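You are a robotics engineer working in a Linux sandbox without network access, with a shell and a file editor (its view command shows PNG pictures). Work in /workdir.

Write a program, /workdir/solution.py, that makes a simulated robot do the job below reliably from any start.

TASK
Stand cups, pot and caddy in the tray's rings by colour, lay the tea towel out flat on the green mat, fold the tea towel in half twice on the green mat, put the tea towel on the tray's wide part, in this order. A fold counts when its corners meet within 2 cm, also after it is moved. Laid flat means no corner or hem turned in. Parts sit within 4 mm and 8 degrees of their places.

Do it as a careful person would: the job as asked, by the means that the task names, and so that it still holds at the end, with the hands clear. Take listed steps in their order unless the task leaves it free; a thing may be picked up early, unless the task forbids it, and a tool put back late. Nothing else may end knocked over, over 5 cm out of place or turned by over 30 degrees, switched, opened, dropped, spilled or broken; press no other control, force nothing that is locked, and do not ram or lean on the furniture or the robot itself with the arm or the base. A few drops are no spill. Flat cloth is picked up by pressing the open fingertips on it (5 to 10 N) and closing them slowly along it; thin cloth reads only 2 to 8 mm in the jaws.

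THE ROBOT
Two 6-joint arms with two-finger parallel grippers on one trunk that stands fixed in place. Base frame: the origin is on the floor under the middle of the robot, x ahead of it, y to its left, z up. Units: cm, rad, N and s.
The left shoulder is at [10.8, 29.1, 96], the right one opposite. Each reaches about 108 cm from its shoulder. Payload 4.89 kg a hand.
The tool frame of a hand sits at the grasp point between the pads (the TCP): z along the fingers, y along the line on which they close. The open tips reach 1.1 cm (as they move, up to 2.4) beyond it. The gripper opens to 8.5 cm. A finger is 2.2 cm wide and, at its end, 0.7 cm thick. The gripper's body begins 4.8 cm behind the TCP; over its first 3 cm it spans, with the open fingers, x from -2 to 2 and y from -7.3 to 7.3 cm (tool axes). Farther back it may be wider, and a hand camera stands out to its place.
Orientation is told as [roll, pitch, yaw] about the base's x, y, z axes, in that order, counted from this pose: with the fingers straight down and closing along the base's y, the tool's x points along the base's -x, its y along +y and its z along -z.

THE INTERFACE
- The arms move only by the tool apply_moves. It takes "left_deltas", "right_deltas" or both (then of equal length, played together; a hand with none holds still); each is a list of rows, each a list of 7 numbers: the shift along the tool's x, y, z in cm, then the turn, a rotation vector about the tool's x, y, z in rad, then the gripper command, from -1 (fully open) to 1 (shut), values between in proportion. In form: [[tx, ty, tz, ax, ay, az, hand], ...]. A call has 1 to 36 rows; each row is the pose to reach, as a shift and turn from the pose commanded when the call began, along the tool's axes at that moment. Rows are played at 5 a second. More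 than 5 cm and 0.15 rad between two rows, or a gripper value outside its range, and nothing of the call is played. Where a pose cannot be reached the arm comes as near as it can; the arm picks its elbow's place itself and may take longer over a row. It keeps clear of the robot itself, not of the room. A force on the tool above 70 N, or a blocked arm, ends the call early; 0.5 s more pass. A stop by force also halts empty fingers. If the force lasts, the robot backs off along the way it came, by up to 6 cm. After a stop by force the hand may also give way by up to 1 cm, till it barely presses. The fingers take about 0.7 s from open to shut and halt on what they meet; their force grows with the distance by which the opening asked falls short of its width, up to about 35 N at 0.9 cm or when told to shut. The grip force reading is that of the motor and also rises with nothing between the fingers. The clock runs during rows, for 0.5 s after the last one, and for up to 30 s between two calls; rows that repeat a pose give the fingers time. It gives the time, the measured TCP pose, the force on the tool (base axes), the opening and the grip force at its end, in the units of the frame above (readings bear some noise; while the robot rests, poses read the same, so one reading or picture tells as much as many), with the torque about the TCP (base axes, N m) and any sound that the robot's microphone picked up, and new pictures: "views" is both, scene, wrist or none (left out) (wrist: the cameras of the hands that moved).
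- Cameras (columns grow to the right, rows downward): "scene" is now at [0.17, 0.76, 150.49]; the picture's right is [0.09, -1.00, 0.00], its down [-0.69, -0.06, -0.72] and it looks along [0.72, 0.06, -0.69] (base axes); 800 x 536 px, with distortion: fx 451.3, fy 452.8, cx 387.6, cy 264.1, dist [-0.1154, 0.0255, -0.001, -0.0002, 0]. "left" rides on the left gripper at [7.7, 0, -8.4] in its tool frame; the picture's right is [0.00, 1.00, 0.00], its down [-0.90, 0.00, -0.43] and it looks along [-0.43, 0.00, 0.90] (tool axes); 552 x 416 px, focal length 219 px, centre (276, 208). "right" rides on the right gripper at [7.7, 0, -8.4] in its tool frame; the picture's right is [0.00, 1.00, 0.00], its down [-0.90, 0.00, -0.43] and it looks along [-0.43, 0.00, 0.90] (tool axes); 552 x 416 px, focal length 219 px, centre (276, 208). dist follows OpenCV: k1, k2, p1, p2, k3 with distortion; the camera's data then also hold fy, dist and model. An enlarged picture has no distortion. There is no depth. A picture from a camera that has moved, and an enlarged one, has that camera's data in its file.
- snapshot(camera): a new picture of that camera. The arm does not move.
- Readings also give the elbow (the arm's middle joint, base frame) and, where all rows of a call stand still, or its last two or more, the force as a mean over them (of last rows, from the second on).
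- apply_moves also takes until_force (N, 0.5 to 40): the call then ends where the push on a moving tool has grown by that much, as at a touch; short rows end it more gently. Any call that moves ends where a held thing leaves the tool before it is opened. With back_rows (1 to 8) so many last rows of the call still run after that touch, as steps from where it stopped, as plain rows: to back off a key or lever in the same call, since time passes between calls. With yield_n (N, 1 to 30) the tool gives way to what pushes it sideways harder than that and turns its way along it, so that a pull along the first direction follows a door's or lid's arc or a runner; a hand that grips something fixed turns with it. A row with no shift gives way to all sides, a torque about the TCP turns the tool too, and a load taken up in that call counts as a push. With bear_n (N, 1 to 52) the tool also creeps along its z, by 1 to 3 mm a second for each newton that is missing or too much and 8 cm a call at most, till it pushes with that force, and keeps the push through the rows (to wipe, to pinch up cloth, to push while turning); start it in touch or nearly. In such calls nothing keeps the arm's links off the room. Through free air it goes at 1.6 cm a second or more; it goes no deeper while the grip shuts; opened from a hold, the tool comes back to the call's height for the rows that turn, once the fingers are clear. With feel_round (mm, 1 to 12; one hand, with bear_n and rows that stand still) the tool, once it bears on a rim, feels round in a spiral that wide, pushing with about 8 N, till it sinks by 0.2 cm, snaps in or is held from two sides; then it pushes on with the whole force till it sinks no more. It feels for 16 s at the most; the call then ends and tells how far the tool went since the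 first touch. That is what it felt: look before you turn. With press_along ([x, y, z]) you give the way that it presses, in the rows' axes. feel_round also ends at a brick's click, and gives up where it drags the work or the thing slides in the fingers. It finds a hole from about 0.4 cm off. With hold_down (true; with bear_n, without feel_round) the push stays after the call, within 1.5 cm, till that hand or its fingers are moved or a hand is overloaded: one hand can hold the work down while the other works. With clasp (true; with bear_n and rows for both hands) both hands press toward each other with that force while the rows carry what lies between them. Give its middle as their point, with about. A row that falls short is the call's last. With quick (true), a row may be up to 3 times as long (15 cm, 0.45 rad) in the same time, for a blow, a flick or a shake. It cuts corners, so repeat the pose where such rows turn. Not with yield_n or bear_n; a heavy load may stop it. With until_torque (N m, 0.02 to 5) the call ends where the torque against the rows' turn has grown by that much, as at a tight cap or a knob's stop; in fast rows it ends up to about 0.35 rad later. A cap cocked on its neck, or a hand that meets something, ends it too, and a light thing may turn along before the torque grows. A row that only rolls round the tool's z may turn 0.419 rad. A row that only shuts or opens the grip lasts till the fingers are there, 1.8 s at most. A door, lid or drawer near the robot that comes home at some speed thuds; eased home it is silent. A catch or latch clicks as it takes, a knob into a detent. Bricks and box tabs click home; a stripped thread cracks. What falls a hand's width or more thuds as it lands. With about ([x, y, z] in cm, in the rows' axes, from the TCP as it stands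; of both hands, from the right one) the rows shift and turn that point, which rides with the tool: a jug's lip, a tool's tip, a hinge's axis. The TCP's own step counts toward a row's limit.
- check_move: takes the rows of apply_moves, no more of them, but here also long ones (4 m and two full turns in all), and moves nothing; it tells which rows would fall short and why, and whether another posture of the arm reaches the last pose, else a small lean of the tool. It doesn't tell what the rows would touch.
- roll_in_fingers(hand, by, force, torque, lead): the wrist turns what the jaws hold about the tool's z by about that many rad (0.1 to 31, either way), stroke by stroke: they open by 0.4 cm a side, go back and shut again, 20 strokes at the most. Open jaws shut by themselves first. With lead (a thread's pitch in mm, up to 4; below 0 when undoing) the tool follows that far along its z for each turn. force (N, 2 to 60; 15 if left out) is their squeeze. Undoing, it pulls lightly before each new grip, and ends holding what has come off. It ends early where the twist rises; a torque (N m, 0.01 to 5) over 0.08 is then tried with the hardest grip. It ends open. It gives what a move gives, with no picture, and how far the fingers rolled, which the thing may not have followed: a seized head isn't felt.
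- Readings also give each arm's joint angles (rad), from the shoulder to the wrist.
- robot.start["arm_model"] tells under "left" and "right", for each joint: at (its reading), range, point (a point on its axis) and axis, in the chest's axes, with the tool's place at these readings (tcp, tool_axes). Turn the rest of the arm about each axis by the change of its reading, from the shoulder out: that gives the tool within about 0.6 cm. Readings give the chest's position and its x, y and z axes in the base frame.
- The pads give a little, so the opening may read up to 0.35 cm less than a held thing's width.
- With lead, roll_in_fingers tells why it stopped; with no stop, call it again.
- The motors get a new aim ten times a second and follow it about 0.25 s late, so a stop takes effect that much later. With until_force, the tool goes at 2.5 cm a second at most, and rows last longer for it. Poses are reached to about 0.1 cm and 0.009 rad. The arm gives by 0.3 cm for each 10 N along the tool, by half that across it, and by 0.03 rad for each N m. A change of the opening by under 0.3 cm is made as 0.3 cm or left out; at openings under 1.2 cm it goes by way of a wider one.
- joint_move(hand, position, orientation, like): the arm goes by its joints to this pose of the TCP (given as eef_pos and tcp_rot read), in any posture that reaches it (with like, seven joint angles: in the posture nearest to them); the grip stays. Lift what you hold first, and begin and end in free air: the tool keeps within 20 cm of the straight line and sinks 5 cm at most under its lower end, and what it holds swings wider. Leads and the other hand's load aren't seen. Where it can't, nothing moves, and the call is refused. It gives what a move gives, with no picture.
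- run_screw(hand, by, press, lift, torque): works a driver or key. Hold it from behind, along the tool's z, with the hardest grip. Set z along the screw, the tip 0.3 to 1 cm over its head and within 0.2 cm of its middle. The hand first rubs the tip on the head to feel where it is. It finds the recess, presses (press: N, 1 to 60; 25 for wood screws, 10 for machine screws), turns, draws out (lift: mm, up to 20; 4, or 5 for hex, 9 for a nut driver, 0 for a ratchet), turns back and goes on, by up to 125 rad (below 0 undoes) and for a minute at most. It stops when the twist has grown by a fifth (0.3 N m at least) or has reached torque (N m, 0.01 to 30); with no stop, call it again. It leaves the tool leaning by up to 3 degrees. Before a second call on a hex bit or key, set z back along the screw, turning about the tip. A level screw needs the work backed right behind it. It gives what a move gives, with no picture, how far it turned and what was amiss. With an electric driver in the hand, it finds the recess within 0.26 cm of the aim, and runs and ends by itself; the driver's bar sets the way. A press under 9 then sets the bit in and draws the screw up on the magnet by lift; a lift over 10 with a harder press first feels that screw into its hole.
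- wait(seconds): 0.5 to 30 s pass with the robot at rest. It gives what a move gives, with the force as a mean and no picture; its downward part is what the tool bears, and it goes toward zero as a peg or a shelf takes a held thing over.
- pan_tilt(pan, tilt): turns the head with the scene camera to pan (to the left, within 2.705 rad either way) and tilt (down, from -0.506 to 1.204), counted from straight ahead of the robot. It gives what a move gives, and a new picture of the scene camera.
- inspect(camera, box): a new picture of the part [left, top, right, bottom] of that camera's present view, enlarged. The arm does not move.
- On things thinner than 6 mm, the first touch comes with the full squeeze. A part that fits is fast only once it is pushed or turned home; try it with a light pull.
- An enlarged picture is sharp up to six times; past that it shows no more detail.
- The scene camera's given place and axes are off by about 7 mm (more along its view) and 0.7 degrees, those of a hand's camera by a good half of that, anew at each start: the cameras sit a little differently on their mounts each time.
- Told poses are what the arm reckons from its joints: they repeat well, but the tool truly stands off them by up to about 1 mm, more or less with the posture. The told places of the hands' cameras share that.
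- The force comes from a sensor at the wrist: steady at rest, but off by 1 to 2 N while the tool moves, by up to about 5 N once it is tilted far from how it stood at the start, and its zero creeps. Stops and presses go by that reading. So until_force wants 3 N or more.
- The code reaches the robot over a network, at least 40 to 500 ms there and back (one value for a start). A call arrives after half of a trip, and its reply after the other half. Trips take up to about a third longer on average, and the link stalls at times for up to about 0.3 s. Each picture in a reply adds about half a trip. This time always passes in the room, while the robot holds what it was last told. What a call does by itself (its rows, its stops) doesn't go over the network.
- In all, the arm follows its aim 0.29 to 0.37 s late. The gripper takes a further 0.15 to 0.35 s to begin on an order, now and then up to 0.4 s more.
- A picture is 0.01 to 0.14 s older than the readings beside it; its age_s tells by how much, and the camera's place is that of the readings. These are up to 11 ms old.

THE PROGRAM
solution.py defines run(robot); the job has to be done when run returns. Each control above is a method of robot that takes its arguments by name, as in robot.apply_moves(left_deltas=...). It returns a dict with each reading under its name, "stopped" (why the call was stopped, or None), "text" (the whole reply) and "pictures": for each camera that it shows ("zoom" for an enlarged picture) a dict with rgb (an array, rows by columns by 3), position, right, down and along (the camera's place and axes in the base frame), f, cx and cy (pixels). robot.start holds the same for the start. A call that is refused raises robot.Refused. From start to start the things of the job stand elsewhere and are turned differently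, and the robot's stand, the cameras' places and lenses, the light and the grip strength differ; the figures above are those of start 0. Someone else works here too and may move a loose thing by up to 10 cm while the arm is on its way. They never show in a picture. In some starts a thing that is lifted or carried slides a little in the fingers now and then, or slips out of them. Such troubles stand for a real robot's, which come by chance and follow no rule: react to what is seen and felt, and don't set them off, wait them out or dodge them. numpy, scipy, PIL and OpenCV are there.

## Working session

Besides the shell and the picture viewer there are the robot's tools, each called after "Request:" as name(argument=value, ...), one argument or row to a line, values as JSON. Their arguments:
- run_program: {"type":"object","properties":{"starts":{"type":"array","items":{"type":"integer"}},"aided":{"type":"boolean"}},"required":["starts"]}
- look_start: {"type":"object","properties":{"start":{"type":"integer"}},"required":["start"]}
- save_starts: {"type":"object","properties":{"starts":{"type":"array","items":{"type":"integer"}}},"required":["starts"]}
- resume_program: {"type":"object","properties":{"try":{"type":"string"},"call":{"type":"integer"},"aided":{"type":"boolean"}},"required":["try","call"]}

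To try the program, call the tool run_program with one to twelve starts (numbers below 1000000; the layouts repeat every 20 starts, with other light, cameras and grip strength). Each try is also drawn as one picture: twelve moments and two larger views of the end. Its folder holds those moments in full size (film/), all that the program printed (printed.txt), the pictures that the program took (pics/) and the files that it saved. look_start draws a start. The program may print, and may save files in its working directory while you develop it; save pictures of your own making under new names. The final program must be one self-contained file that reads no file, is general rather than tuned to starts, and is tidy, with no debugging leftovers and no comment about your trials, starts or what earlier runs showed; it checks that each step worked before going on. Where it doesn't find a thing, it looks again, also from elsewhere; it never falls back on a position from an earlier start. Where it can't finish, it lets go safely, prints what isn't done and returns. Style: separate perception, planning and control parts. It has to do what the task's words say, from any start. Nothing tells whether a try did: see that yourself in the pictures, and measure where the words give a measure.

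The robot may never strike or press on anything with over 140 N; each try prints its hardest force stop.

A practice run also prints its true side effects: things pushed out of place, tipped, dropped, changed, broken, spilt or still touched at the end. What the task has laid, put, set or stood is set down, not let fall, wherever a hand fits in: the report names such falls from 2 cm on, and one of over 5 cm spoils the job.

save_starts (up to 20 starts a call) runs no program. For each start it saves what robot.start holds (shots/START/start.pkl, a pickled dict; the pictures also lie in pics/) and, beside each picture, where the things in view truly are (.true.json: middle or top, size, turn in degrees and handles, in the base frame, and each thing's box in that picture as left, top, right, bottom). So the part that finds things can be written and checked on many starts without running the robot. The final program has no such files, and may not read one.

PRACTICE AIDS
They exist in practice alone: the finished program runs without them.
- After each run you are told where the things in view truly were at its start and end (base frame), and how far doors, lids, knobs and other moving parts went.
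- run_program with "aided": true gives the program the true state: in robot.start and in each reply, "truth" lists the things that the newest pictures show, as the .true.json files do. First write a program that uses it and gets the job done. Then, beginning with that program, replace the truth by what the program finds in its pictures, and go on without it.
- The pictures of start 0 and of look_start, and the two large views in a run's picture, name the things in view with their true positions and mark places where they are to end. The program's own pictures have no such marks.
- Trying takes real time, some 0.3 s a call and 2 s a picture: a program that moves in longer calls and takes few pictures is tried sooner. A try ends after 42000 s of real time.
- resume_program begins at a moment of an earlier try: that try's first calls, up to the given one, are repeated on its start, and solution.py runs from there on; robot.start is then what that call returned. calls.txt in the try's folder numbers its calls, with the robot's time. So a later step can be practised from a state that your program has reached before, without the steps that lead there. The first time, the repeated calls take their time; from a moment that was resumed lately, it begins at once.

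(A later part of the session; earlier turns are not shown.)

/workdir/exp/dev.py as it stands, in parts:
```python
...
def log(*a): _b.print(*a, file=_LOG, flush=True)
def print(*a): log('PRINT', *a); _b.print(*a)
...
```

View /workdir/tmp/m.png

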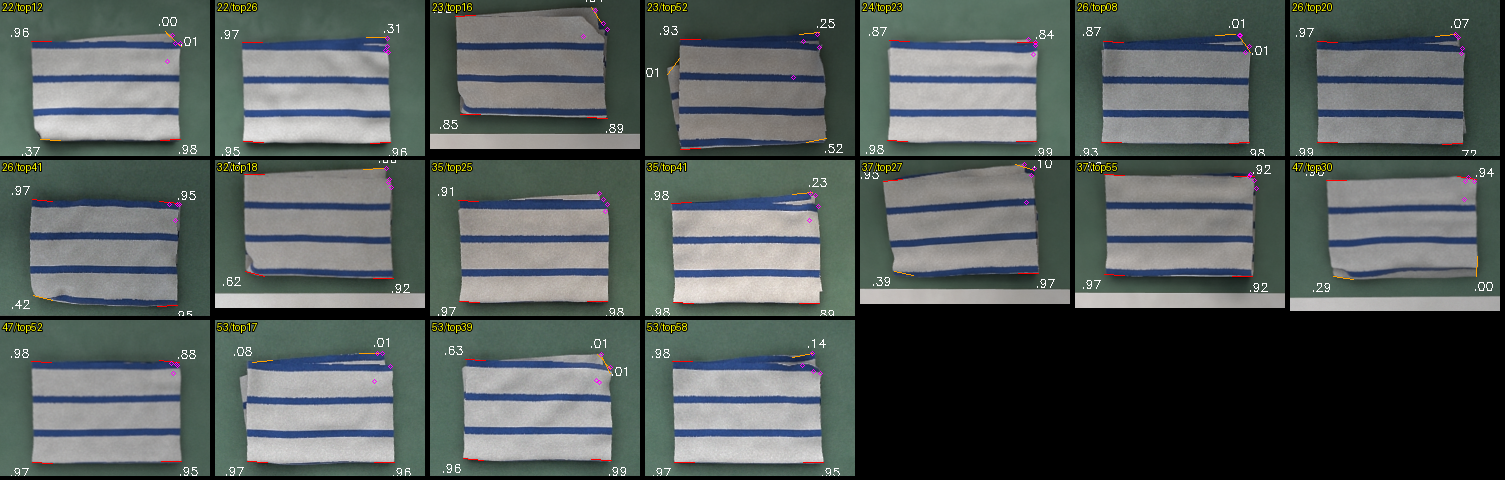

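```bash
cd /workdir; cat > tmp/pk2.py <<'E'
import sys,re,glob,ast,numpy as np
np.set_printoptions(precision=1,suppress=True,linewidth=200)
J=lambda a: ' '.join('(%.1f,%.1f,%.1f)'%tuple(p) for p in a)
for f in sorted(glob.glob(f'/workdir/runs/{sys.argv[1]}_start*/log.txt')):
    name=f.split('start')[1][:2]
    for l in open(f):
        m=re.search(r'\[\[.*?\]\]',l)
        if l.startswith('   depths'): dep=max(map(float,re.search(r'\[(.*?)\]',l)[1].split()))
        if '> look_at_mat' in l: top=l.split()[2]; last=l
        if l.startswith('FLAT'): flat=np.array(ast.literal_eval(m[0])); d0=dep; sk=re.search(r'skew (\S+)',last)[1]; half=None
        if l.startswith('STAGE free_hands') and 'flat' in dir() and flat is not None:
            print(name,top,'ear',d0,'FAIL', 'f1' if half is None else 'f2', re.sub(' +',' ',last[last.index(' d['):-1] if ' d[' in last else '')[:105]); flat=None
        if l.startswith('HALF'):
            half=np.array(ast.literal_eval(m[0])); near=np.argsort(half[:,0])[:2]; far=np.argsort(half[:,0])[2:]
            o=lambda p: sorted(p,key=lambda i:flat[i,1])  # right half first
            near,far=o(near),o(far)
        if l.startswith('PACKET'):
            p=np.array(ast.literal_eval(m[0])); order=[far[0],far[1],near[1],near[0]]; ref=p[far[0]]*[1,1,0]+[0,0,72]
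            print(name,top,'ear',d0,'half far %.1f,%.1f near %.1f,%.1f'%(*(half[far[1]]-half[far[0]])[:2],*(half[near[1]]-half[near[0]])[:2]),'| top..bottom',J(p[order]-ref)); flat=None
E
python3 tmp/pk2.py 026
```

```text
22 top6 ear 0.4 FAIL f1  d[29.26 29.55] b[43.27 43.61] skew 0.1 dir 90 mf 0.4 SPREAD [28.4 29.3 43. 43. 51.9 51.6]
22 top12 ear 0.37 half far -0.2,0.3 near -1.0,-0.4 | top..bottom (0.0,0.0,1.1) (0.1,0.7,0.3) (1.3,1.2,0.3) (-2.7,1.9,0.1)
22 top26 ear 0.63 half far 0.6,0.4 near 1.0,0.5 | top..bottom (0.0,0.0,0.7) (1.2,0.1,0.3) (-0.6,0.3,0.1) (-0.8,-0.1,0.1)
23 top16 ear 2.04 half far 3.3,-2.2 near -0.1,0.5 | top..bottom (0.0,0.0,0.6) (3.9,-1.8,0.9) (1.9,-2.9,0.4) (1.0,-3.5,0.1)
23 top35 ear 0.44 FAIL f2  d[17.69 14.8 ] b[22.02 22.05] skew 1.2 dir 94 mf 1.8 SPREAD [6. 1.4 3.2 3.8 4.6 4.5]
23 top52 ear 1.18 half far 0.0,-0.4 near -1.6,-1.2 | top..bottom (0.0,0.0,1.7) (1.9,0.3,0.3) (0.8,2.4,0.2) (-4.5,3.9,0.2)
24 top8 ear 0.42 FAIL f1  d[29.52 29.35] b[43.69 43.74] skew 0.2 dir 90 mf 0.4 SPREAD [29. 29.4 43.2 43.2 52.3 52. ]
24 top15 ear 0.41 FAIL f1  d[29.26 29.35] b[43.2 43.55] skew 0.1 dir 98 mf 0.6 SPREAD [29.2 29.5 43.1 43.3 52.3 52.2]
24 top23 ear 0.41 half far 0.1,0.4 near -0.4,-0.4 | top..bottom (0.0,0.0,0.6) (0.4,0.1,0.5) (0.9,1.1,0.1) (-1.4,0.3,0.1)
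26 top8 ear 0.6 half far -0.3,0.5 near -0.9,-0.3 | top..bottom (0.0,0.0,0.1) (1.7,1.4,0.6) (1.7,1.3,0.1) (-0.9,0.5,0.1)
26 top20 ear 0.46 half far -0.1,0.4 near -0.6,0.2 | top..bottom (0.0,0.0,0.2) (2.1,1.1,0.1) (1.7,0.7,0.1) (-0.8,0.2,0.1)
26 top41 ear 0.64 half far -0.2,0.5 near -0.5,-0.1 | top..bottom (0.0,0.0,0.5) (0.1,1.2,0.3) (0.0,-0.4,0.1) (-2.3,0.2,0.1)
32 top9 ear 0.4 FAIL f2  d[18.06 13.6 ] b[22.5 21.65] skew 0.0 dir 92 mf 2.0 SPREAD [1. 3. 1. 3.5 4. 0.9]
32 top18 ear 0.52 half far 0.2,0.2 near 0.0,0.3 | top..bottom (0.0,0.0,0.1) (1.6,0.5,0.2) (-0.5,0.1,0.2) (-1.3,-0.3,0.2)
32 top34 ear 0.34 FAIL f2  d[17.76 14.81] b[22.18 21.91] skew 0.7 dir 94 mf 2.1 SPREAD [3.3 1.5 3.2 1.3 4.6 0.2]
35 top11 ear 0.46 FAIL f2  d[13.36 21.95] b[22.23 22.4 ] skew 2.4 dir 82 mf 5.2 SPREAD [ 2.3 8.2 10. 13.5 15.5 7.7]
35 top25 ear 0.5 half far -0.1,0.2 near -0.8,-0.1 | top..bottom (0.0,0.0,0.6) (0.7,0.6,0.4) (1.6,1.2,0.1) (-1.0,0.4,0.1)
35 top41 ear 0.53 half far -0.3,0.6 near -1.5,-0.4 | top..bottom (0.0,0.0,0.5) (1.9,1.2,1.0) (1.6,0.4,0.1) (-2.2,1.3,0.1)
37 top7 ear 0.46 FAIL f2  d[18.13 14.59] b[22.14 21.86] skew 0.7 dir 94 mf 1.5 SPREAD [1.2 3.6 1.1 3.5 4.7 0.3]
37 top27 ear 0.46 half far 0.1,0.0 near -0.6,-0.3 | top..bottom (0.0,0.0,1.6) (1.7,1.0,0.4) (1.0,-0.5,0.1) (-4.1,0.8,0.1)
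37 top45 ear 1.14 FAIL f2  d[17.98 12.7 ] b[24.88 22.16] skew 0.1 dir 94 mf 3.7 SPREAD [3.5 5.3 1.2 3. 5.9 2.6]
37 top55 ear 0.3 half far -0.4,0.3 near -0.7,0.3 | top..bottom (0.0,0.0,1.3) (0.5,0.7,0.8) (0.9,0.5,0.1) (-1.3,-0.3,0.1)
47 top15 ear 0.46 FAIL f2  d[17.91 14.74] b[22.25 22.12] skew 0.9 dir 94 mf 2.2 SPREAD [4.2 2. 3.5 1.9 5.3 2.3]
47 top30 ear 0.63 half far 0.0,0.5 near -1.0,-0.4 | top..bottom (0.0,0.0,1.5) (-0.1,1.3,0.3) (0.5,0.8,0.1) (-2.8,1.4,0.1)
47 top52 ear 0.64 half far 0.2,1.0 near -0.5,-0.2 | top..bottom (0.0,0.0,2.1) (0.1,0.7,0.1) (-0.2,-0.1,0.1) (-1.3,0.4,0.1)
51 top11 ear 1.51 FAIL f2  d[18.25 14.54] b[21.8 22.04] skew 0.2 dir 93 mf 1.4 SPREAD [1.8 3.9 0.9 4.2 4.8 1.3]
51 top35 ear 0.78 FAIL f2  d[18.2 14.62] b[22.04 21.68] skew 0.0 dir 93 mf 1.7 SPREAD [2.2 3.8 1.8 3.5 5.6 0.4]
53 top7 ear 0.39 FAIL f2  d[18.45 14.9 ] b[22.12 21.77] skew 0.2 dir 93 mf 1.5 SPREAD [1.2 3.5 1.1 3.5 4.7 0.1]
53 top17 ear 0.55 half far -0.3,0.3 near -0.7,-0.4 | top..bottom (0.0,0.0,0.2) (1.9,1.1,0.3) (1.9,1.9,0.1) (-2.3,2.4,0.1)
53 top39 ear 1.04 half far -2.2,1.5 near -1.8,1.4 | top..bottom (0.0,0.0,0.1) (-2.2,1.6,1.3) (2.0,1.3,0.1) (-1.9,2.0,0.1)
53 top58 ear 0.55 half far 1.6,-0.3 near 1.7,1.8 | top..bottom (0.0,0.0,2.5) (2.7,0.2,1.0) (0.8,1.7,0.1) (-0.4,-1.0,0.1)
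56 top8 ear 0.5 FAIL f2  d[18.35 14.34] b[21.85 22.06] skew 0.2 dir 93 mf 0.9 SPREAD [1.3 3.8 0.9 3.5 4.8 0.4]
```

```bash
cd /workdir; wc -l src/*.py exp/y5.py exp/dev.py
```

```text
    16 src/00_head.py
   170 src/10_geometry.py
   140 src/20_camera.py
   117 src/22_mat.py
   120 src/24_outlines.py
   223 src/26_things.py
   164 src/30_towel.py
   105 src/40_reach.py
   102 src/42_grasps.py
   191 src/44_pinches.py
    83 src/46_tracks.py
   143 src/60_rig.py
    72 src/62_cloth.py
    96 src/70_table.py
   161 src/72_tea_set.py
   157 src/74_towel.py
   120 src/76_folds.py
    34 src/90_run.py
   202 exp/y5.py
   117 exp/dev.py
  2533 total
```

```bash
cd /workdir; cat src/00_head.py src/10_geometry.py src/20_camera.py src/22_mat.py src/30_towel.py
```

```text
"""Sets a tea tray: cups, pot and caddy go into their rings, then the tea towel is spread on
the green mat, folded in half twice and laid on the tray's wide part.

Parts: geometry, perception, planning, control, and the job's steps. Units are cm, rad and N,
in the robot's base frame.
"""
import functools
import itertools
import math
from dataclasses import dataclass, replace

import cv2
import numpy as np
from scipy import ndimage, optimize
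from scipy.spatial.transform import Rotation



# ======================================================================================
# Geometry
# ======================================================================================

UP = np.array([0.0, 0.0, 1.0])
TOOL_DOWN = np.diag([-1.0, 1.0, -1.0])


def unit(vector):
    vector = np.asarray(vector, float)
    return vector / max(np.linalg.norm(vector), 1e-9)


def distance(a, b):
    return float(np.linalg.norm(np.asarray(a, float) - np.asarray(b, float)))


def heading(angle):
    return np.array([math.cos(angle), math.sin(angle)])


def angle_of(vector):
    return math.atan2(vector[1], vector[0])


def left_of(vector):
    return np.array([-vector[1], vector[0]])


def wrap(angle):
    return (angle + math.pi) % (2 * math.pi) - math.pi


def at_height(xy, z):
    """Points of the plane (any leading shape) as 3D points at height z."""
    xy = np.asarray(xy, float)[..., :2]
    return np.concatenate([xy, np.broadcast_to(z, xy.shape[:-1])[..., None]], axis=-1)


def turn(rotation_vector):
    return Rotation.from_rotvec(rotation_vector).as_matrix()


@dataclass
class Pose:
    """A hand's pose: fingers down, turned by yaw, then leaned the way `lean` points and by
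    as many rad as it is long. The jaws close across the yaw's heading; the camera sits behind."""
    position: np.ndarray
    yaw: float = 0.0
    lean: np.ndarray = (0.0, 0.0)

    def __post_init__(self):
        self.position, self.lean = np.array(self.position, float), np.array(self.lean, float)
        self.axes = turn(at_height(-left_of(self.lean), 0.0)) @ turn(self.yaw * UP) @ TOOL_DOWN

    @classmethod
    def placing(cls, tool_point, place, yaw, lean):
        """The pose that puts a point given in tool axes at a place."""
        return cls(place - cls(np.zeros(3), yaw, lean).axes @ tool_point, yaw, lean)

    @classmethod
    def from_readings(cls, position, roll_pitch_yaw, yaw_near):
        axes = Rotation.from_euler("xyz", roll_pitch_yaw).as_matrix() @ TOOL_DOWN
        lean = unit(axes[:2, 2]) * math.acos(min(1.0, -axes[2, 2]))
        upright = turn(at_height(left_of(lean), 0.0)) @ axes
        return cls(position, yaw_near + wrap(angle_of(-upright[:, 0]) - yaw_near), lean)

    def place_of(self, tool_points):
        return self.position + np.asarray(tool_points, float) @ self.axes.T

    def shifted(self, shift):
        return Pose(self.position + shift, self.yaw, self.lean)

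    def raised_to(self, z):
        return Pose(at_height(self.position, z), self.yaw, self.lean)

    def toward(self, other, share):
        return Pose(self.position + share * (other.position - self.position),
                    self.yaw + share * (other.yaw - self.yaw),
                    self.lean + share * (other.lean - self.lean))

    def turn_to(self, other):
        """An upper bound on the angle turned on the way to another pose."""
        return abs(other.yaw - self.yaw) + distance(other.lean, self.lean)


@dataclass
class Rectangle:
    centre: np.ndarray
    along: np.ndarray
    length: float
    width: float

    @classmethod
    def around(cls, points):
        """The smallest rectangle round the points; `along` follows its longer side."""
        centre, (first, second), degrees = cv2.minAreaRect(np.float32(points))
        along = heading(math.radians(degrees))
        if first < second:
            first, second, along = second, first, left_of(along)
        return cls(np.array(centre), along, first, second)

    def point(self, along, across):
        """The point at these shares (-1 to 1) of the half length and half width."""
        return (self.centre + along * self.length / 2 * self.along
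                + across * self.width / 2 * left_of(self.along))

    def corners(self, grown=0.0):
        return np.array([self.point(a, b) + grown * (a * self.along + b * left_of(self.along))
                         for a, b in ((-1, -1), (1, -1), (1, 1), (-1, 1))])

    def margin(self, points):
        """How far inside the outline each point lies; negative outside."""
        offset = np.asarray(points, float)[..., :2] - self.centre
        return np.minimum(self.length / 2 - np.abs(offset @ self.along),
                          self.width / 2 - np.abs(offset @ left_of(self.along)))


@dataclass
class Quadrangle:
    """Four corners: near right, far right, far left, near left."""
    corners: np.ndarray

    @classmethod
    def fitting(cls, points):
        """The quadrangle whose sides pass closest to the points of an outline."""
        rough = Rectangle.around(points).corners()
        rough = np.roll(rough, -np.argmin(rough.sum(axis=1)), axis=0)
        fit = optimize.least_squares(lambda values: cls(values.reshape(4, 2)).margin(points),
                                     rough.ravel(), loss="soft_l1", f_scale=0.2)
        return cls(fit.x.reshape(4, 2))

    @property
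    def sides(self):
        return list(zip(self.corners, np.roll(self.corners, -1, axis=0)))

    @property
    def depths(self):
        """The lengths of the right and of the left side."""
        return np.array([distance(*side) for side in self.sides[0::2]])

    @property
    def breadths(self):
        """The lengths of the far and of the near side."""
        return np.array([distance(*side) for side in self.sides[1::2]])

    @property
    def diagonals(self):
        """Both diagonals, the shorter one first, each as its left end and its right end."""
        return sorted((self.corners[[2, 0]], self.corners[[3, 1]]), key=lambda ends: distance(*ends))

    @property
    def skew(self):
        return distance(*self.diagonals[1]) - distance(*self.diagonals[0])

    def point(self, ahead, aside):
        """The point at these shares (-1 to 1) of the way from the middle to the far and left side."""
        return np.array([(1 + a * ahead) * (1 + b * aside) / 4
                         for a, b in ((-1, -1), (1, -1), (1, 1), (-1, 1))]) @ self.corners

    def margin(self, points):
        """How far inside the outline each point lies; negative outside."""
        return np.min([(points - a) @ left_of(unit(b - a)) for a, b in self.sides], axis=0)

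    def misfit(self, points):
        """How far at most an outline strays from the sides, or falls short of the corners."""
        gaps = np.linalg.norm(self.corners[:, None] - points, axis=2).min(axis=1)
        return max(np.abs(self.margin(points)).max(), gaps.max())


# ======================================================================================
# Perception: cameras
# ======================================================================================

FULLY_OPEN = 8.5


class View:
    """One picture with its camera's pose and lens; for a hand camera, the jaws' opening too."""

    def __init__(self, picture, mount=np.zeros(6), white=np.ones(3), opening=None):
        told_axes = np.array([picture["right"], picture["down"], picture["along"]], float).T
        self.axes = told_axes @ turn(mount[3:])
        self.position = np.array(picture["position"], float) + told_axes @ mount[:3]
        self.focal = np.array([picture["f"], picture.get("fy", picture["f"])], float)
        self.centre = np.array([picture["cx"], picture["cy"]], float) - 0.5
        self.distortion = np.array(picture.get("dist", np.zeros(5)), float)
        self.raw, self.white, self.opening = picture["rgb"], white, opening

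    def rgb(self):
        """The picture without the camera's colour cast."""
        return np.float32(self.raw / self.white)

    def project(self, points):
        """Pixels of the points, and whether each is in the picture and clear of the hand."""
        local = (np.asarray(points, float) - self.position) @ self.axes
        flat = local[..., :2] / np.maximum(local[..., 2:], 1e-3)
        x, y = flat[..., 0], flat[..., 1]
        seen = (local[..., 2] > 0) & (x * x + y * y < 2.5)
        if self.opening is not None:
            seen &= ~self.behind_hand(x, y)
        if self.distortion.any():
            k1, k2, p1, p2, k3 = self.distortion
            r2 = np.minimum(x * x + y * y, 2.5)
            radial = 1 + r2 * (k1 + r2 * (k2 + r2 * k3))
            flat = np.stack([x * radial + 2 * p1 * x * y + p2 * (r2 + 2 * x * x),
                             y * radial + p1 * (r2 + 2 * y * y) + 2 * p2 * x * y], axis=-1)
        pixels = flat * self.focal + self.centre
        seen &= ((pixels >= 0) & (pixels <= np.array(self.raw.shape[1::-1]) - 1)).all(axis=-1)
        return pixels, seen

    def behind_hand(self, x, y):
        """Whether the hand that carries this camera hides these directions of view."""
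        gap = 0.087 * self.opening / 2 - 0.05
        outer = gap + 0.2 + 1.2 * np.maximum(y - 0.12, 0) + 2.0 * np.maximum(y - 0.3, 0)
        return (y > 0.68) | ((y > 0.12) & (np.abs(x) > gap) & (np.abs(x) < outer))

    def sample(self, image, points):
        """Values of an image of this view at the points, and which of them are seen."""
        pixels, seen = self.project(points)
        listed = np.float32(pixels).reshape(-1, 2)
        padded = np.resize(listed, (-(-len(listed) // 1024), 1024, 2))
        values = cv2.remap(image, padded, None, cv2.INTER_LINEAR)
        values = values.reshape(-1, *image.shape[2:])[:len(listed)]
        return values.reshape(seen.shape + image.shape[2:]), seen


class TopView:
    """A rectangular piece of a level plane as if seen from straight above."""

    def __init__(self, view, low, high, z, cell):
        self.low, self.cell = np.asarray(low, float), cell
        shape = np.ceil((np.asarray(high) - self.low) / cell).astype(int)
        self.grid = self.place(np.moveaxis(np.indices(shape), 0, -1))
        self.rgb, self.seen = view.sample(view.rgb, at_height(self.grid, z))

    def place(self, index):
        return self.low + np.asarray(index) * self.cell

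    def lookup(self, image, points):
        """Values of an image on this grid at the nearest cells; zero beyond its border."""
        index = np.rint((np.asarray(points)[..., :2] - self.low) / self.cell).astype(int)
        inside = ((index >= 0) & (index < image.shape[:2])).all(axis=-1)
        index = index * inside[..., None]
        return image[index[..., 0], index[..., 1]] * inside


def chroma(rgb):
    """Log ratios green to red and blue to green: colour apart from brightness."""
    logs = np.log(np.maximum(rgb, 0) + 6.0)
    return logs[..., 1] - logs[..., 0], logs[..., 2] - logs[..., 1]


def is_green(rgb):
    over_red, blue_over = chroma(rgb)
    return (over_red > 0.1) & (blue_over < 0.02)


def is_blue(rgb):
    over_red, blue_over = chroma(rgb)
    return (blue_over > 0.2) & (over_red > 0.1)


def is_red(rgb):
    over_red, blue_over = chroma(rgb)
    return (over_red < -0.55) & (blue_over > -0.45)


def is_white(rgb):
    over_red, blue_over = chroma(rgb)
    return (np.abs(over_red + 0.03) < 0.13) & (np.abs(blue_over + 0.02) < 0.15)


def is_wood(rgb):
    over_red, blue_over = chroma(rgb)
    return (np.abs(over_red + 0.25) < 0.2) & (np.abs(blue_over + 0.5) < 0.25)


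def white_of(colours):
    """A camera's colour cast, from colours of which the brighter ones are truly white."""
    colours = np.float32(colours).reshape(-1, 3)
    unclipped = colours[colours.max(axis=1) < 245]
    colours = unclipped if len(unclipped) > 20 else colours
    bright = colours[colours.min(axis=1) >= np.percentile(colours.min(axis=1), 85)]
    return np.median(bright / np.maximum(bright.mean(axis=1, keepdims=True), 1), axis=0)


def disc(radius):
    size = 2 * int(round(radius)) + 1
    return cv2.getStructuringElement(cv2.MORPH_ELLIPSE, (size, size))


def opened(mask, radius):
    return cv2.morphologyEx(np.uint8(mask), cv2.MORPH_OPEN, disc(radius)) > 0


def closed(mask, radius):
    return cv2.morphologyEx(np.uint8(mask), cv2.MORPH_CLOSE, disc(radius)) > 0


def heaviest_patch(mask, weight=None):
    """The connected part of a mask with the most cells, or with the most weight."""
    labels, count = ndimage.label(mask)
    if count == 0:
        return mask
    sums = np.bincount(labels.ravel(), (mask if weight is None else weight & mask).ravel())
    return (labels == np.argmax(sums)) & mask


# ======================================================================================
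# Perception: the mat, which also serves to calibrate the hand cameras
# ======================================================================================

WORKSPACE = (np.array([30.0, -75.0]), np.array([125.0, 75.0]))
MAT_SIZE = np.array([54.0, 52.0])


def guess_table_height(first, second):
    """The height at which two views agree best about where the green mat lies."""
    def agreement(z):
        tops = [TopView(view, *WORKSPACE, z, 1.0) for view in (first, second)]
        both = tops[0].seen & tops[1].seen
        a, b = (is_green(top.rgb) & both for top in tops)
        return (a & b).sum() / ((a | b).sum() + 100)

    heights = np.arange(55.0, 92.0, 0.5)
    scores = [agreement(z) for z in heights]
    return float(heights[np.argmax(scores)]) if max(scores) > 0.5 else None


def find_mat(view, z):
    """The mat's outline, or None. `along` is the side that runs to the robot's left."""
    top = TopView(view, *WORKSPACE, z, 0.4)
    patch = heaviest_patch(opened(closed(is_green(top.rgb) & top.seen, 1), 10))
    if patch.sum() * top.cell ** 2 < 1200:
        return None
    rough = Rectangle.around(top.grid[opened(patch, 25) if opened(patch, 25).any() else patch])
    along = max((rough.along, left_of(rough.along)), key=lambda axis: abs(axis[1]))
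    axes = np.array([along, left_of(along)]) * np.sign(along[1])
    local = top.grid[patch] @ axes.T
    ends = []
    for axis in (0, 1):
        lanes = np.rint(local[:, 1 - axis]).astype(int)
        labels, names = lanes - lanes.min() + 1, np.unique(lanes - lanes.min() + 1)
        ends.append([np.median(extreme(local[:, axis], labels, names))
                     for extreme in (ndimage.minimum, ndimage.maximum)])
    ends = np.array(ends)
    return Rectangle(ends.mean(axis=1) @ axes, axes[0], *(ends[:, 1] - ends[:, 0] + top.cell))


def mat_border(mat, step=0.7):
    """Points along the mat's four sides, with their outward normals and side numbers."""
    points, normals, sides = [], [], []
    corners = mat.corners()
    for side, (start, end) in enumerate(zip(corners, np.roll(corners, -1, axis=0))):
        shares = np.arange(2.0, distance(start, end) - 2.0, step) / distance(start, end)
        points += list(start + shares[:, None] * (end - start))
        normals += [-left_of(unit(end - start))] * len(shares)
        sides += [side] * len(shares)
    return np.array(points), np.array(normals), np.array(sides)


def table_white(views, mat, z):
    """A camera's colour cast, from the white table top round the mat."""
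    points, normals, _ = mat_border(mat)
    beside = at_height([points + offset * normals for offset in (1.5, 2.2, 3.0, 4.0)], z)
    samples = [view.sample(view.raw, beside) for view in views]
    colours = np.float32(np.concatenate([values[seen] for values, seen in samples]))
    bright = colours.min(axis=1) > 0.6 * np.percentile(np.append(colours.min(axis=1), 115), 90)
    colours = colours[bright & (colours.max(axis=1) < 245)]
    if len(colours) < 30:
        return white_of(views[0].raw)
    return np.median(colours / colours.mean(axis=1, keepdims=True), axis=0)


def mat_edge_pixels(view, mat, z, reach):
    """Pixels where a view shows the step from mat to table, with their side numbers."""
    points, normals, sides = mat_border(mat)
    offsets = np.arange(-reach - 0.6, reach + 0.6, 0.05)
    lines = points[:, None] + offsets[:, None] * normals[:, None]
    colours, seen = view.sample(view.rgb, at_height(lines, z))
    rise = ndimage.gaussian_filter1d(colours[..., 0], 2.0, axis=1, order=1)
    peak = np.argmax(rise[:, 12:-12], axis=1) + 12
    rows = np.arange(len(points))
    inner, outer = colours[rows, peak - 12], colours[rows, peak + 12]
    good = (seen.all(axis=1) & is_green(inner) & ~is_green(outer)
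            & (outer[:, 0] > 1.4 * inner[:, 0]))
    near_peak = np.abs(np.arange(len(offsets)) - peak[:, None]) <= 8
    weights = np.maximum(rise - 0.3 * rise[rows, peak, None], 0) * near_peak + 1e-9
    found = points + normals * (weights @ offsets / weights.sum(axis=1))[:, None]
    return view.project(at_height(found[good], z))[0], sides[good]


def calibrate_mount(pictures, white, opening, mat, z):
    """How a camera truly sits, from its pictures of the mat's edges.

    Returns its shift and turn, the mat's outline (refined if there are several pictures), and
    the typical misfit in pixels. How far blur shifts the edges is fitted along with them.
    """
    doubt = 2.0 if len(pictures) > 1 else 1e-3
    spread = np.array([0.5] * 3 + [0.008] * 3 + [0.2, doubt, doubt, 0.02 * doubt])

    def outline_after(change):
        return Rectangle(mat.centre + change[7:9], heading(angle_of(mat.along) + change[9]),
                         *MAT_SIZE)

    def misfits(change, edges):
        corners, parts = at_height(outline_after(change).corners(), z), []
        for picture, (pixels, sides) in zip(pictures, edges):
            view = View(picture, change[:6])
            lines = np.cross(corners - view.position, np.roll(corners, -1, 0) - view.position)
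            lines = lines @ view.axes
            lines /= np.linalg.norm(lines[:, :2], axis=1, keepdims=True)
            parts.append((at_height(pixels - view.centre, view.focal[0]) * lines[sides]).sum(axis=1))
        return np.concatenate(parts) - change[6]

    change = np.zeros(len(spread))
    for reach, scale in ((4.0, 2.0), (1.5, 0.7), (0.5, 0.3)):
        edges = [mat_edge_pixels(View(picture, change[:6], white, opening), outline_after(change),
                                 z, reach) for picture in pictures]
        change = optimize.least_squares(lambda c: np.r_[misfits(c, edges), 0.3 * c / spread],
                                        change, loss="soft_l1", f_scale=scale, x_scale=spread).x
    rest = np.abs(misfits(change, edges))
    return change[:6], outline_after(change), np.median(rest) if len(rest) > 80 else math.inf


# ======================================================================================
# Perception: the towel
# ======================================================================================

TOWEL_LENGTH, TOWEL_WIDTH = 43.3, 29.4
TOWEL_AREA = TOWEL_LENGTH * TOWEL_WIDTH
STRIPE_PITCH, STRIPE_WIDTH = 4.92, 1.03


def thin_blue(rgb, seen, cell):
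    """Which cells of a top view are blue and too narrow for anything but a stripe."""
    blue = is_blue(rgb) & seen
    return blue & ~opened(blue, 2.0 / cell)


def stripe_spots(view, low, high, z, spacing=2.0):
    """Places at height z in a region where the towel's blue stripes are seen."""
    top = TopView(view, low, high, z, 0.25)
    stripes = thin_blue(top.rgb, top.seen, top.cell)
    spots = top.grid[stripes & heaviest_patch(closed(stripes, 12), stripes)]
    return spacing * np.unique(np.rint(spots / spacing), axis=0)


def stripes_end(spots, outward):
    """Where the stripes of a heap end on one side, and the way that they run there."""
    near_end = spots[spots @ outward > (spots @ outward).max() - 5.0]
    gaps = (near_end[:, None] - near_end).reshape(-1, 2)
    gaps = gaps[np.linalg.norm(gaps, axis=1) < 3.0]
    way = np.linalg.eigh(gaps.T @ gaps + 0.1 * len(gaps) * np.outer(outward, outward))[1][:, 1]
    way = way * np.sign(way @ outward)
    last = near_end[near_end @ way > (near_end @ way).max() - 3.0] @ left_of(way)
    return (near_end @ way).max() * way + (last.min() + last.max()) / 2 * left_of(way), way


@dataclass(eq=False)
class Tip:
    """A point of the towel's outline that juts out, with the directions of its two edges.

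    likeness (0 to 1) tells how much it looks like one of the towel's own corners; then
    `along` follows the long hem.
    """
    place: np.ndarray
    along: np.ndarray
    across: np.ndarray
    likeness: float


class TowelView:
    """The towel's outline and stripes, as one view shows them on a plain, level ground."""

    CELL = 0.15

    def __init__(self, view, ground, z, has_ground_colour):
        corners = ground.corners(2.0)
        self.top = top = TopView(view, corners.min(axis=0), corners.max(axis=0), z + 0.15, self.CELL)
        rgb = cv2.GaussianBlur(top.rgb, (0, 0), 0.8)
        within = (ground.margin(top.grid) > 0.35) & top.seen
        self.stripes = thin_blue(rgb, within, self.CELL)
        self.bare = has_ground_colour(rgb) & within
        if self.bare.any():
            tints = np.stack(chroma(rgb), axis=-1)
            usual = np.median(tints[self.bare], axis=0)
            self.bare &= tints @ usual > usual @ usual / 2
        cloth = heaviest_patch(opened(within & ~self.bare, 2), self.stripes)
        self.outline = self.trace_outline(cloth) if (cloth & self.stripes).any() else np.zeros((0, 2))
        cloth = np.zeros(cloth.shape, np.uint8)
        if len(self.outline):
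            self.outline = self.sharpened(self.outline, view, z + 0.15)
            cv2.fillPoly(cloth, [np.int32(np.rint((self.outline - top.low) / self.CELL))[:, ::-1]], 1)
        self.area = cloth.sum() * self.CELL ** 2
        self.is_open = self.area > 0.75 * TOWEL_AREA
        self.depth = (ndimage.distance_transform_edt(cloth)
                      - ndimage.distance_transform_edt(1 - cloth)) * self.CELL

    def trace_outline(self, cloth, step=0.2):
        """Evenly spaced points round the cloth, counterclockwise."""
        contours = cv2.findContours(np.uint8(cloth), cv2.RETR_EXTERNAL, cv2.CHAIN_APPROX_NONE)[0]
        points = self.top.place(max(contours, key=len)[::-1, 0, ::-1])
        points = ndimage.gaussian_filter1d(points, 1.0, axis=0, mode="wrap")
        if cv2.contourArea(np.float32(points), oriented=True) < 0:
            points = points[::-1]
        travelled = np.r_[0, np.cumsum(np.linalg.norm(np.diff(points, axis=0), axis=1))]
        stations = np.arange(0, travelled[-1], step)
        return np.stack([np.interp(stations, travelled, axis) for axis in points.T], axis=1)

    @staticmethod
    def sharpened(outline, view, z):
        """The outline, moved sideways to where the picture changes most steeply."""
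        tangents = ndimage.gaussian_filter1d(outline, 2.0, axis=0, order=1, mode="wrap")
        normals = tangents[:, ::-1] * (1, -1) / (np.linalg.norm(tangents, axis=1)[:, None] + 1e-9)
        offsets = np.arange(-0.9, 0.61, 0.05)
        colours = view.sample(view.rgb, at_height(
            outline[:, None] + offsets[:, None] * normals[:, None], z))[0]
        steepness = np.linalg.norm(ndimage.gaussian_filter1d(colours, 1.5, axis=1, order=1), axis=2)
        shifts = offsets[np.argmax(steepness * (np.abs(offsets + 0.1) < 0.45), axis=1)]
        return outline + ndimage.median_filter(shifts, 7, mode="wrap")[:, None] * normals

    def quadrangle(self):
        return Quadrangle.fitting(self.outline)

    def middle_line_near(self, spot, across):
        """The point of the top layer's lengthwise middle line next to a spot, told by the stripes."""
        depths = np.arange(0.05, TOWEL_WIDTH, 0.1)
        pattern = (depths % STRIPE_PITCH < STRIPE_WIDTH) - STRIPE_WIDTH / STRIPE_PITCH
        band = spot + np.arange(-1.5, 1.51, 0.15)[:, None, None, None] * left_of(across)
        shifts, options = np.arange(-2.0, 2.01, 0.05), []
        for from_blue_hem in (1, -1):
            offsets = shifts[:, None] + from_blue_hem * (depths - TOWEL_WIDTH / 2)
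            blue = self.top.lookup(self.stripes, band + offsets[..., None] * across).mean(axis=0)
            fits = ndimage.gaussian_filter1d(blue @ pattern, 4.0)
            options.append((fits.max(), shifts[np.argmax(fits)]))
        return spot + max(options)[1] * across

    def stripe_normals(self):
        """The direction across each stripe as a complex number of twice its angle; else zero."""
        dx, dy = np.gradient(ndimage.gaussian_filter(np.float32(self.stripes), 2.0))
        doubled = ndimage.gaussian_filter((dx + 1j * dy) ** 2, 4.0)
        return self.stripes * doubled / (np.abs(doubled) + 1e-9)

    def striped_share(self, start, end):
        """The share of a line beside which stripes run along it, as they do by an open long hem."""
        across = left_of(unit(end - start))
        normals = self.top.lookup(self.stripe_normals, np.linspace(start, end, 24)[2:-2, None]
                                  + np.arange(-5.5, 5.6, 0.3)[:, None] * across)
        return ((normals / complex(*across) ** 2).real > 0.8).any(axis=1).mean()

    def tips(self):
        """The outline's jutting points."""
        ahead, behind = (np.roll(self.outline, shift, axis=0) - self.outline for shift in (-10, 10))
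        angles = (np.arctan2(*behind.T[::-1]) - np.arctan2(*ahead.T[::-1])) % (2 * math.pi)
        sharpest = (angles == ndimage.minimum_filter1d(angles, 15, mode="wrap")) & (angles < 2.35)
        return [self.tip_at(index) for index in np.flatnonzero(sharpest)]

    def tip_at(self, index):
        """The tip at a point of the outline, read as the kind of corner that it resembles most."""
        sides = [self.outline.take(index + way * np.arange(3, 19), axis=0, mode="wrap")
                 for way in (1, -1)]
        lines = [(side.mean(axis=0), unit(side[8:].mean(axis=0) - side[:8].mean(axis=0)))
                 for side in sides]
        (a, first), (b, second) = lines
        crossing = a + first * np.linalg.lstsq(np.c_[first, -second], b - a, rcond=None)[0][0]
        place = crossing if distance(crossing, self.outline[index]) < 0.8 else self.outline[index]
        bend = max(np.abs((side - middle) @ left_of(way)).max()
                   for side, (middle, way) in zip(sides, lines))
        squareness = math.exp(-(first @ second / 0.45) ** 2 - (bend / 0.5) ** 2)
        squareness *= self.top.lookup(self.bare, place - 0.7 * unit(first + second))
        return max((Tip(place, along, across, squareness * self.match(place, along, across, blue_hem))
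                    for along, across in ((first, second), (second, first))
                    for blue_hem in (True, False)), key=lambda tip: tip.likeness)

    def match(self, corner, along, across, blue_hem):
        """How well (0 to 1) the stripes next to a point are those at a corner of the towel."""
        def blue_at(depths):
            runs = np.linspace(0.6, 3.6, 11)[:, None, None]
            return self.top.lookup(self.stripes, corner + runs * along + depths[:, None] * across)

        white_width = TOWEL_WIDTH % STRIPE_PITCH - STRIPE_WIDTH
        stripe = (0.0 if blue_hem else white_width) + STRIPE_WIDTH * np.array([0.15, 0.5, 0.85])
        gap = (STRIPE_WIDTH if blue_hem else 0.0) + np.linspace(0.5, white_width - 0.7, 6)
        return float(blue_at(stripe).any(axis=1).mean() * (1 - blue_at(gap).mean()) ** 4)
```

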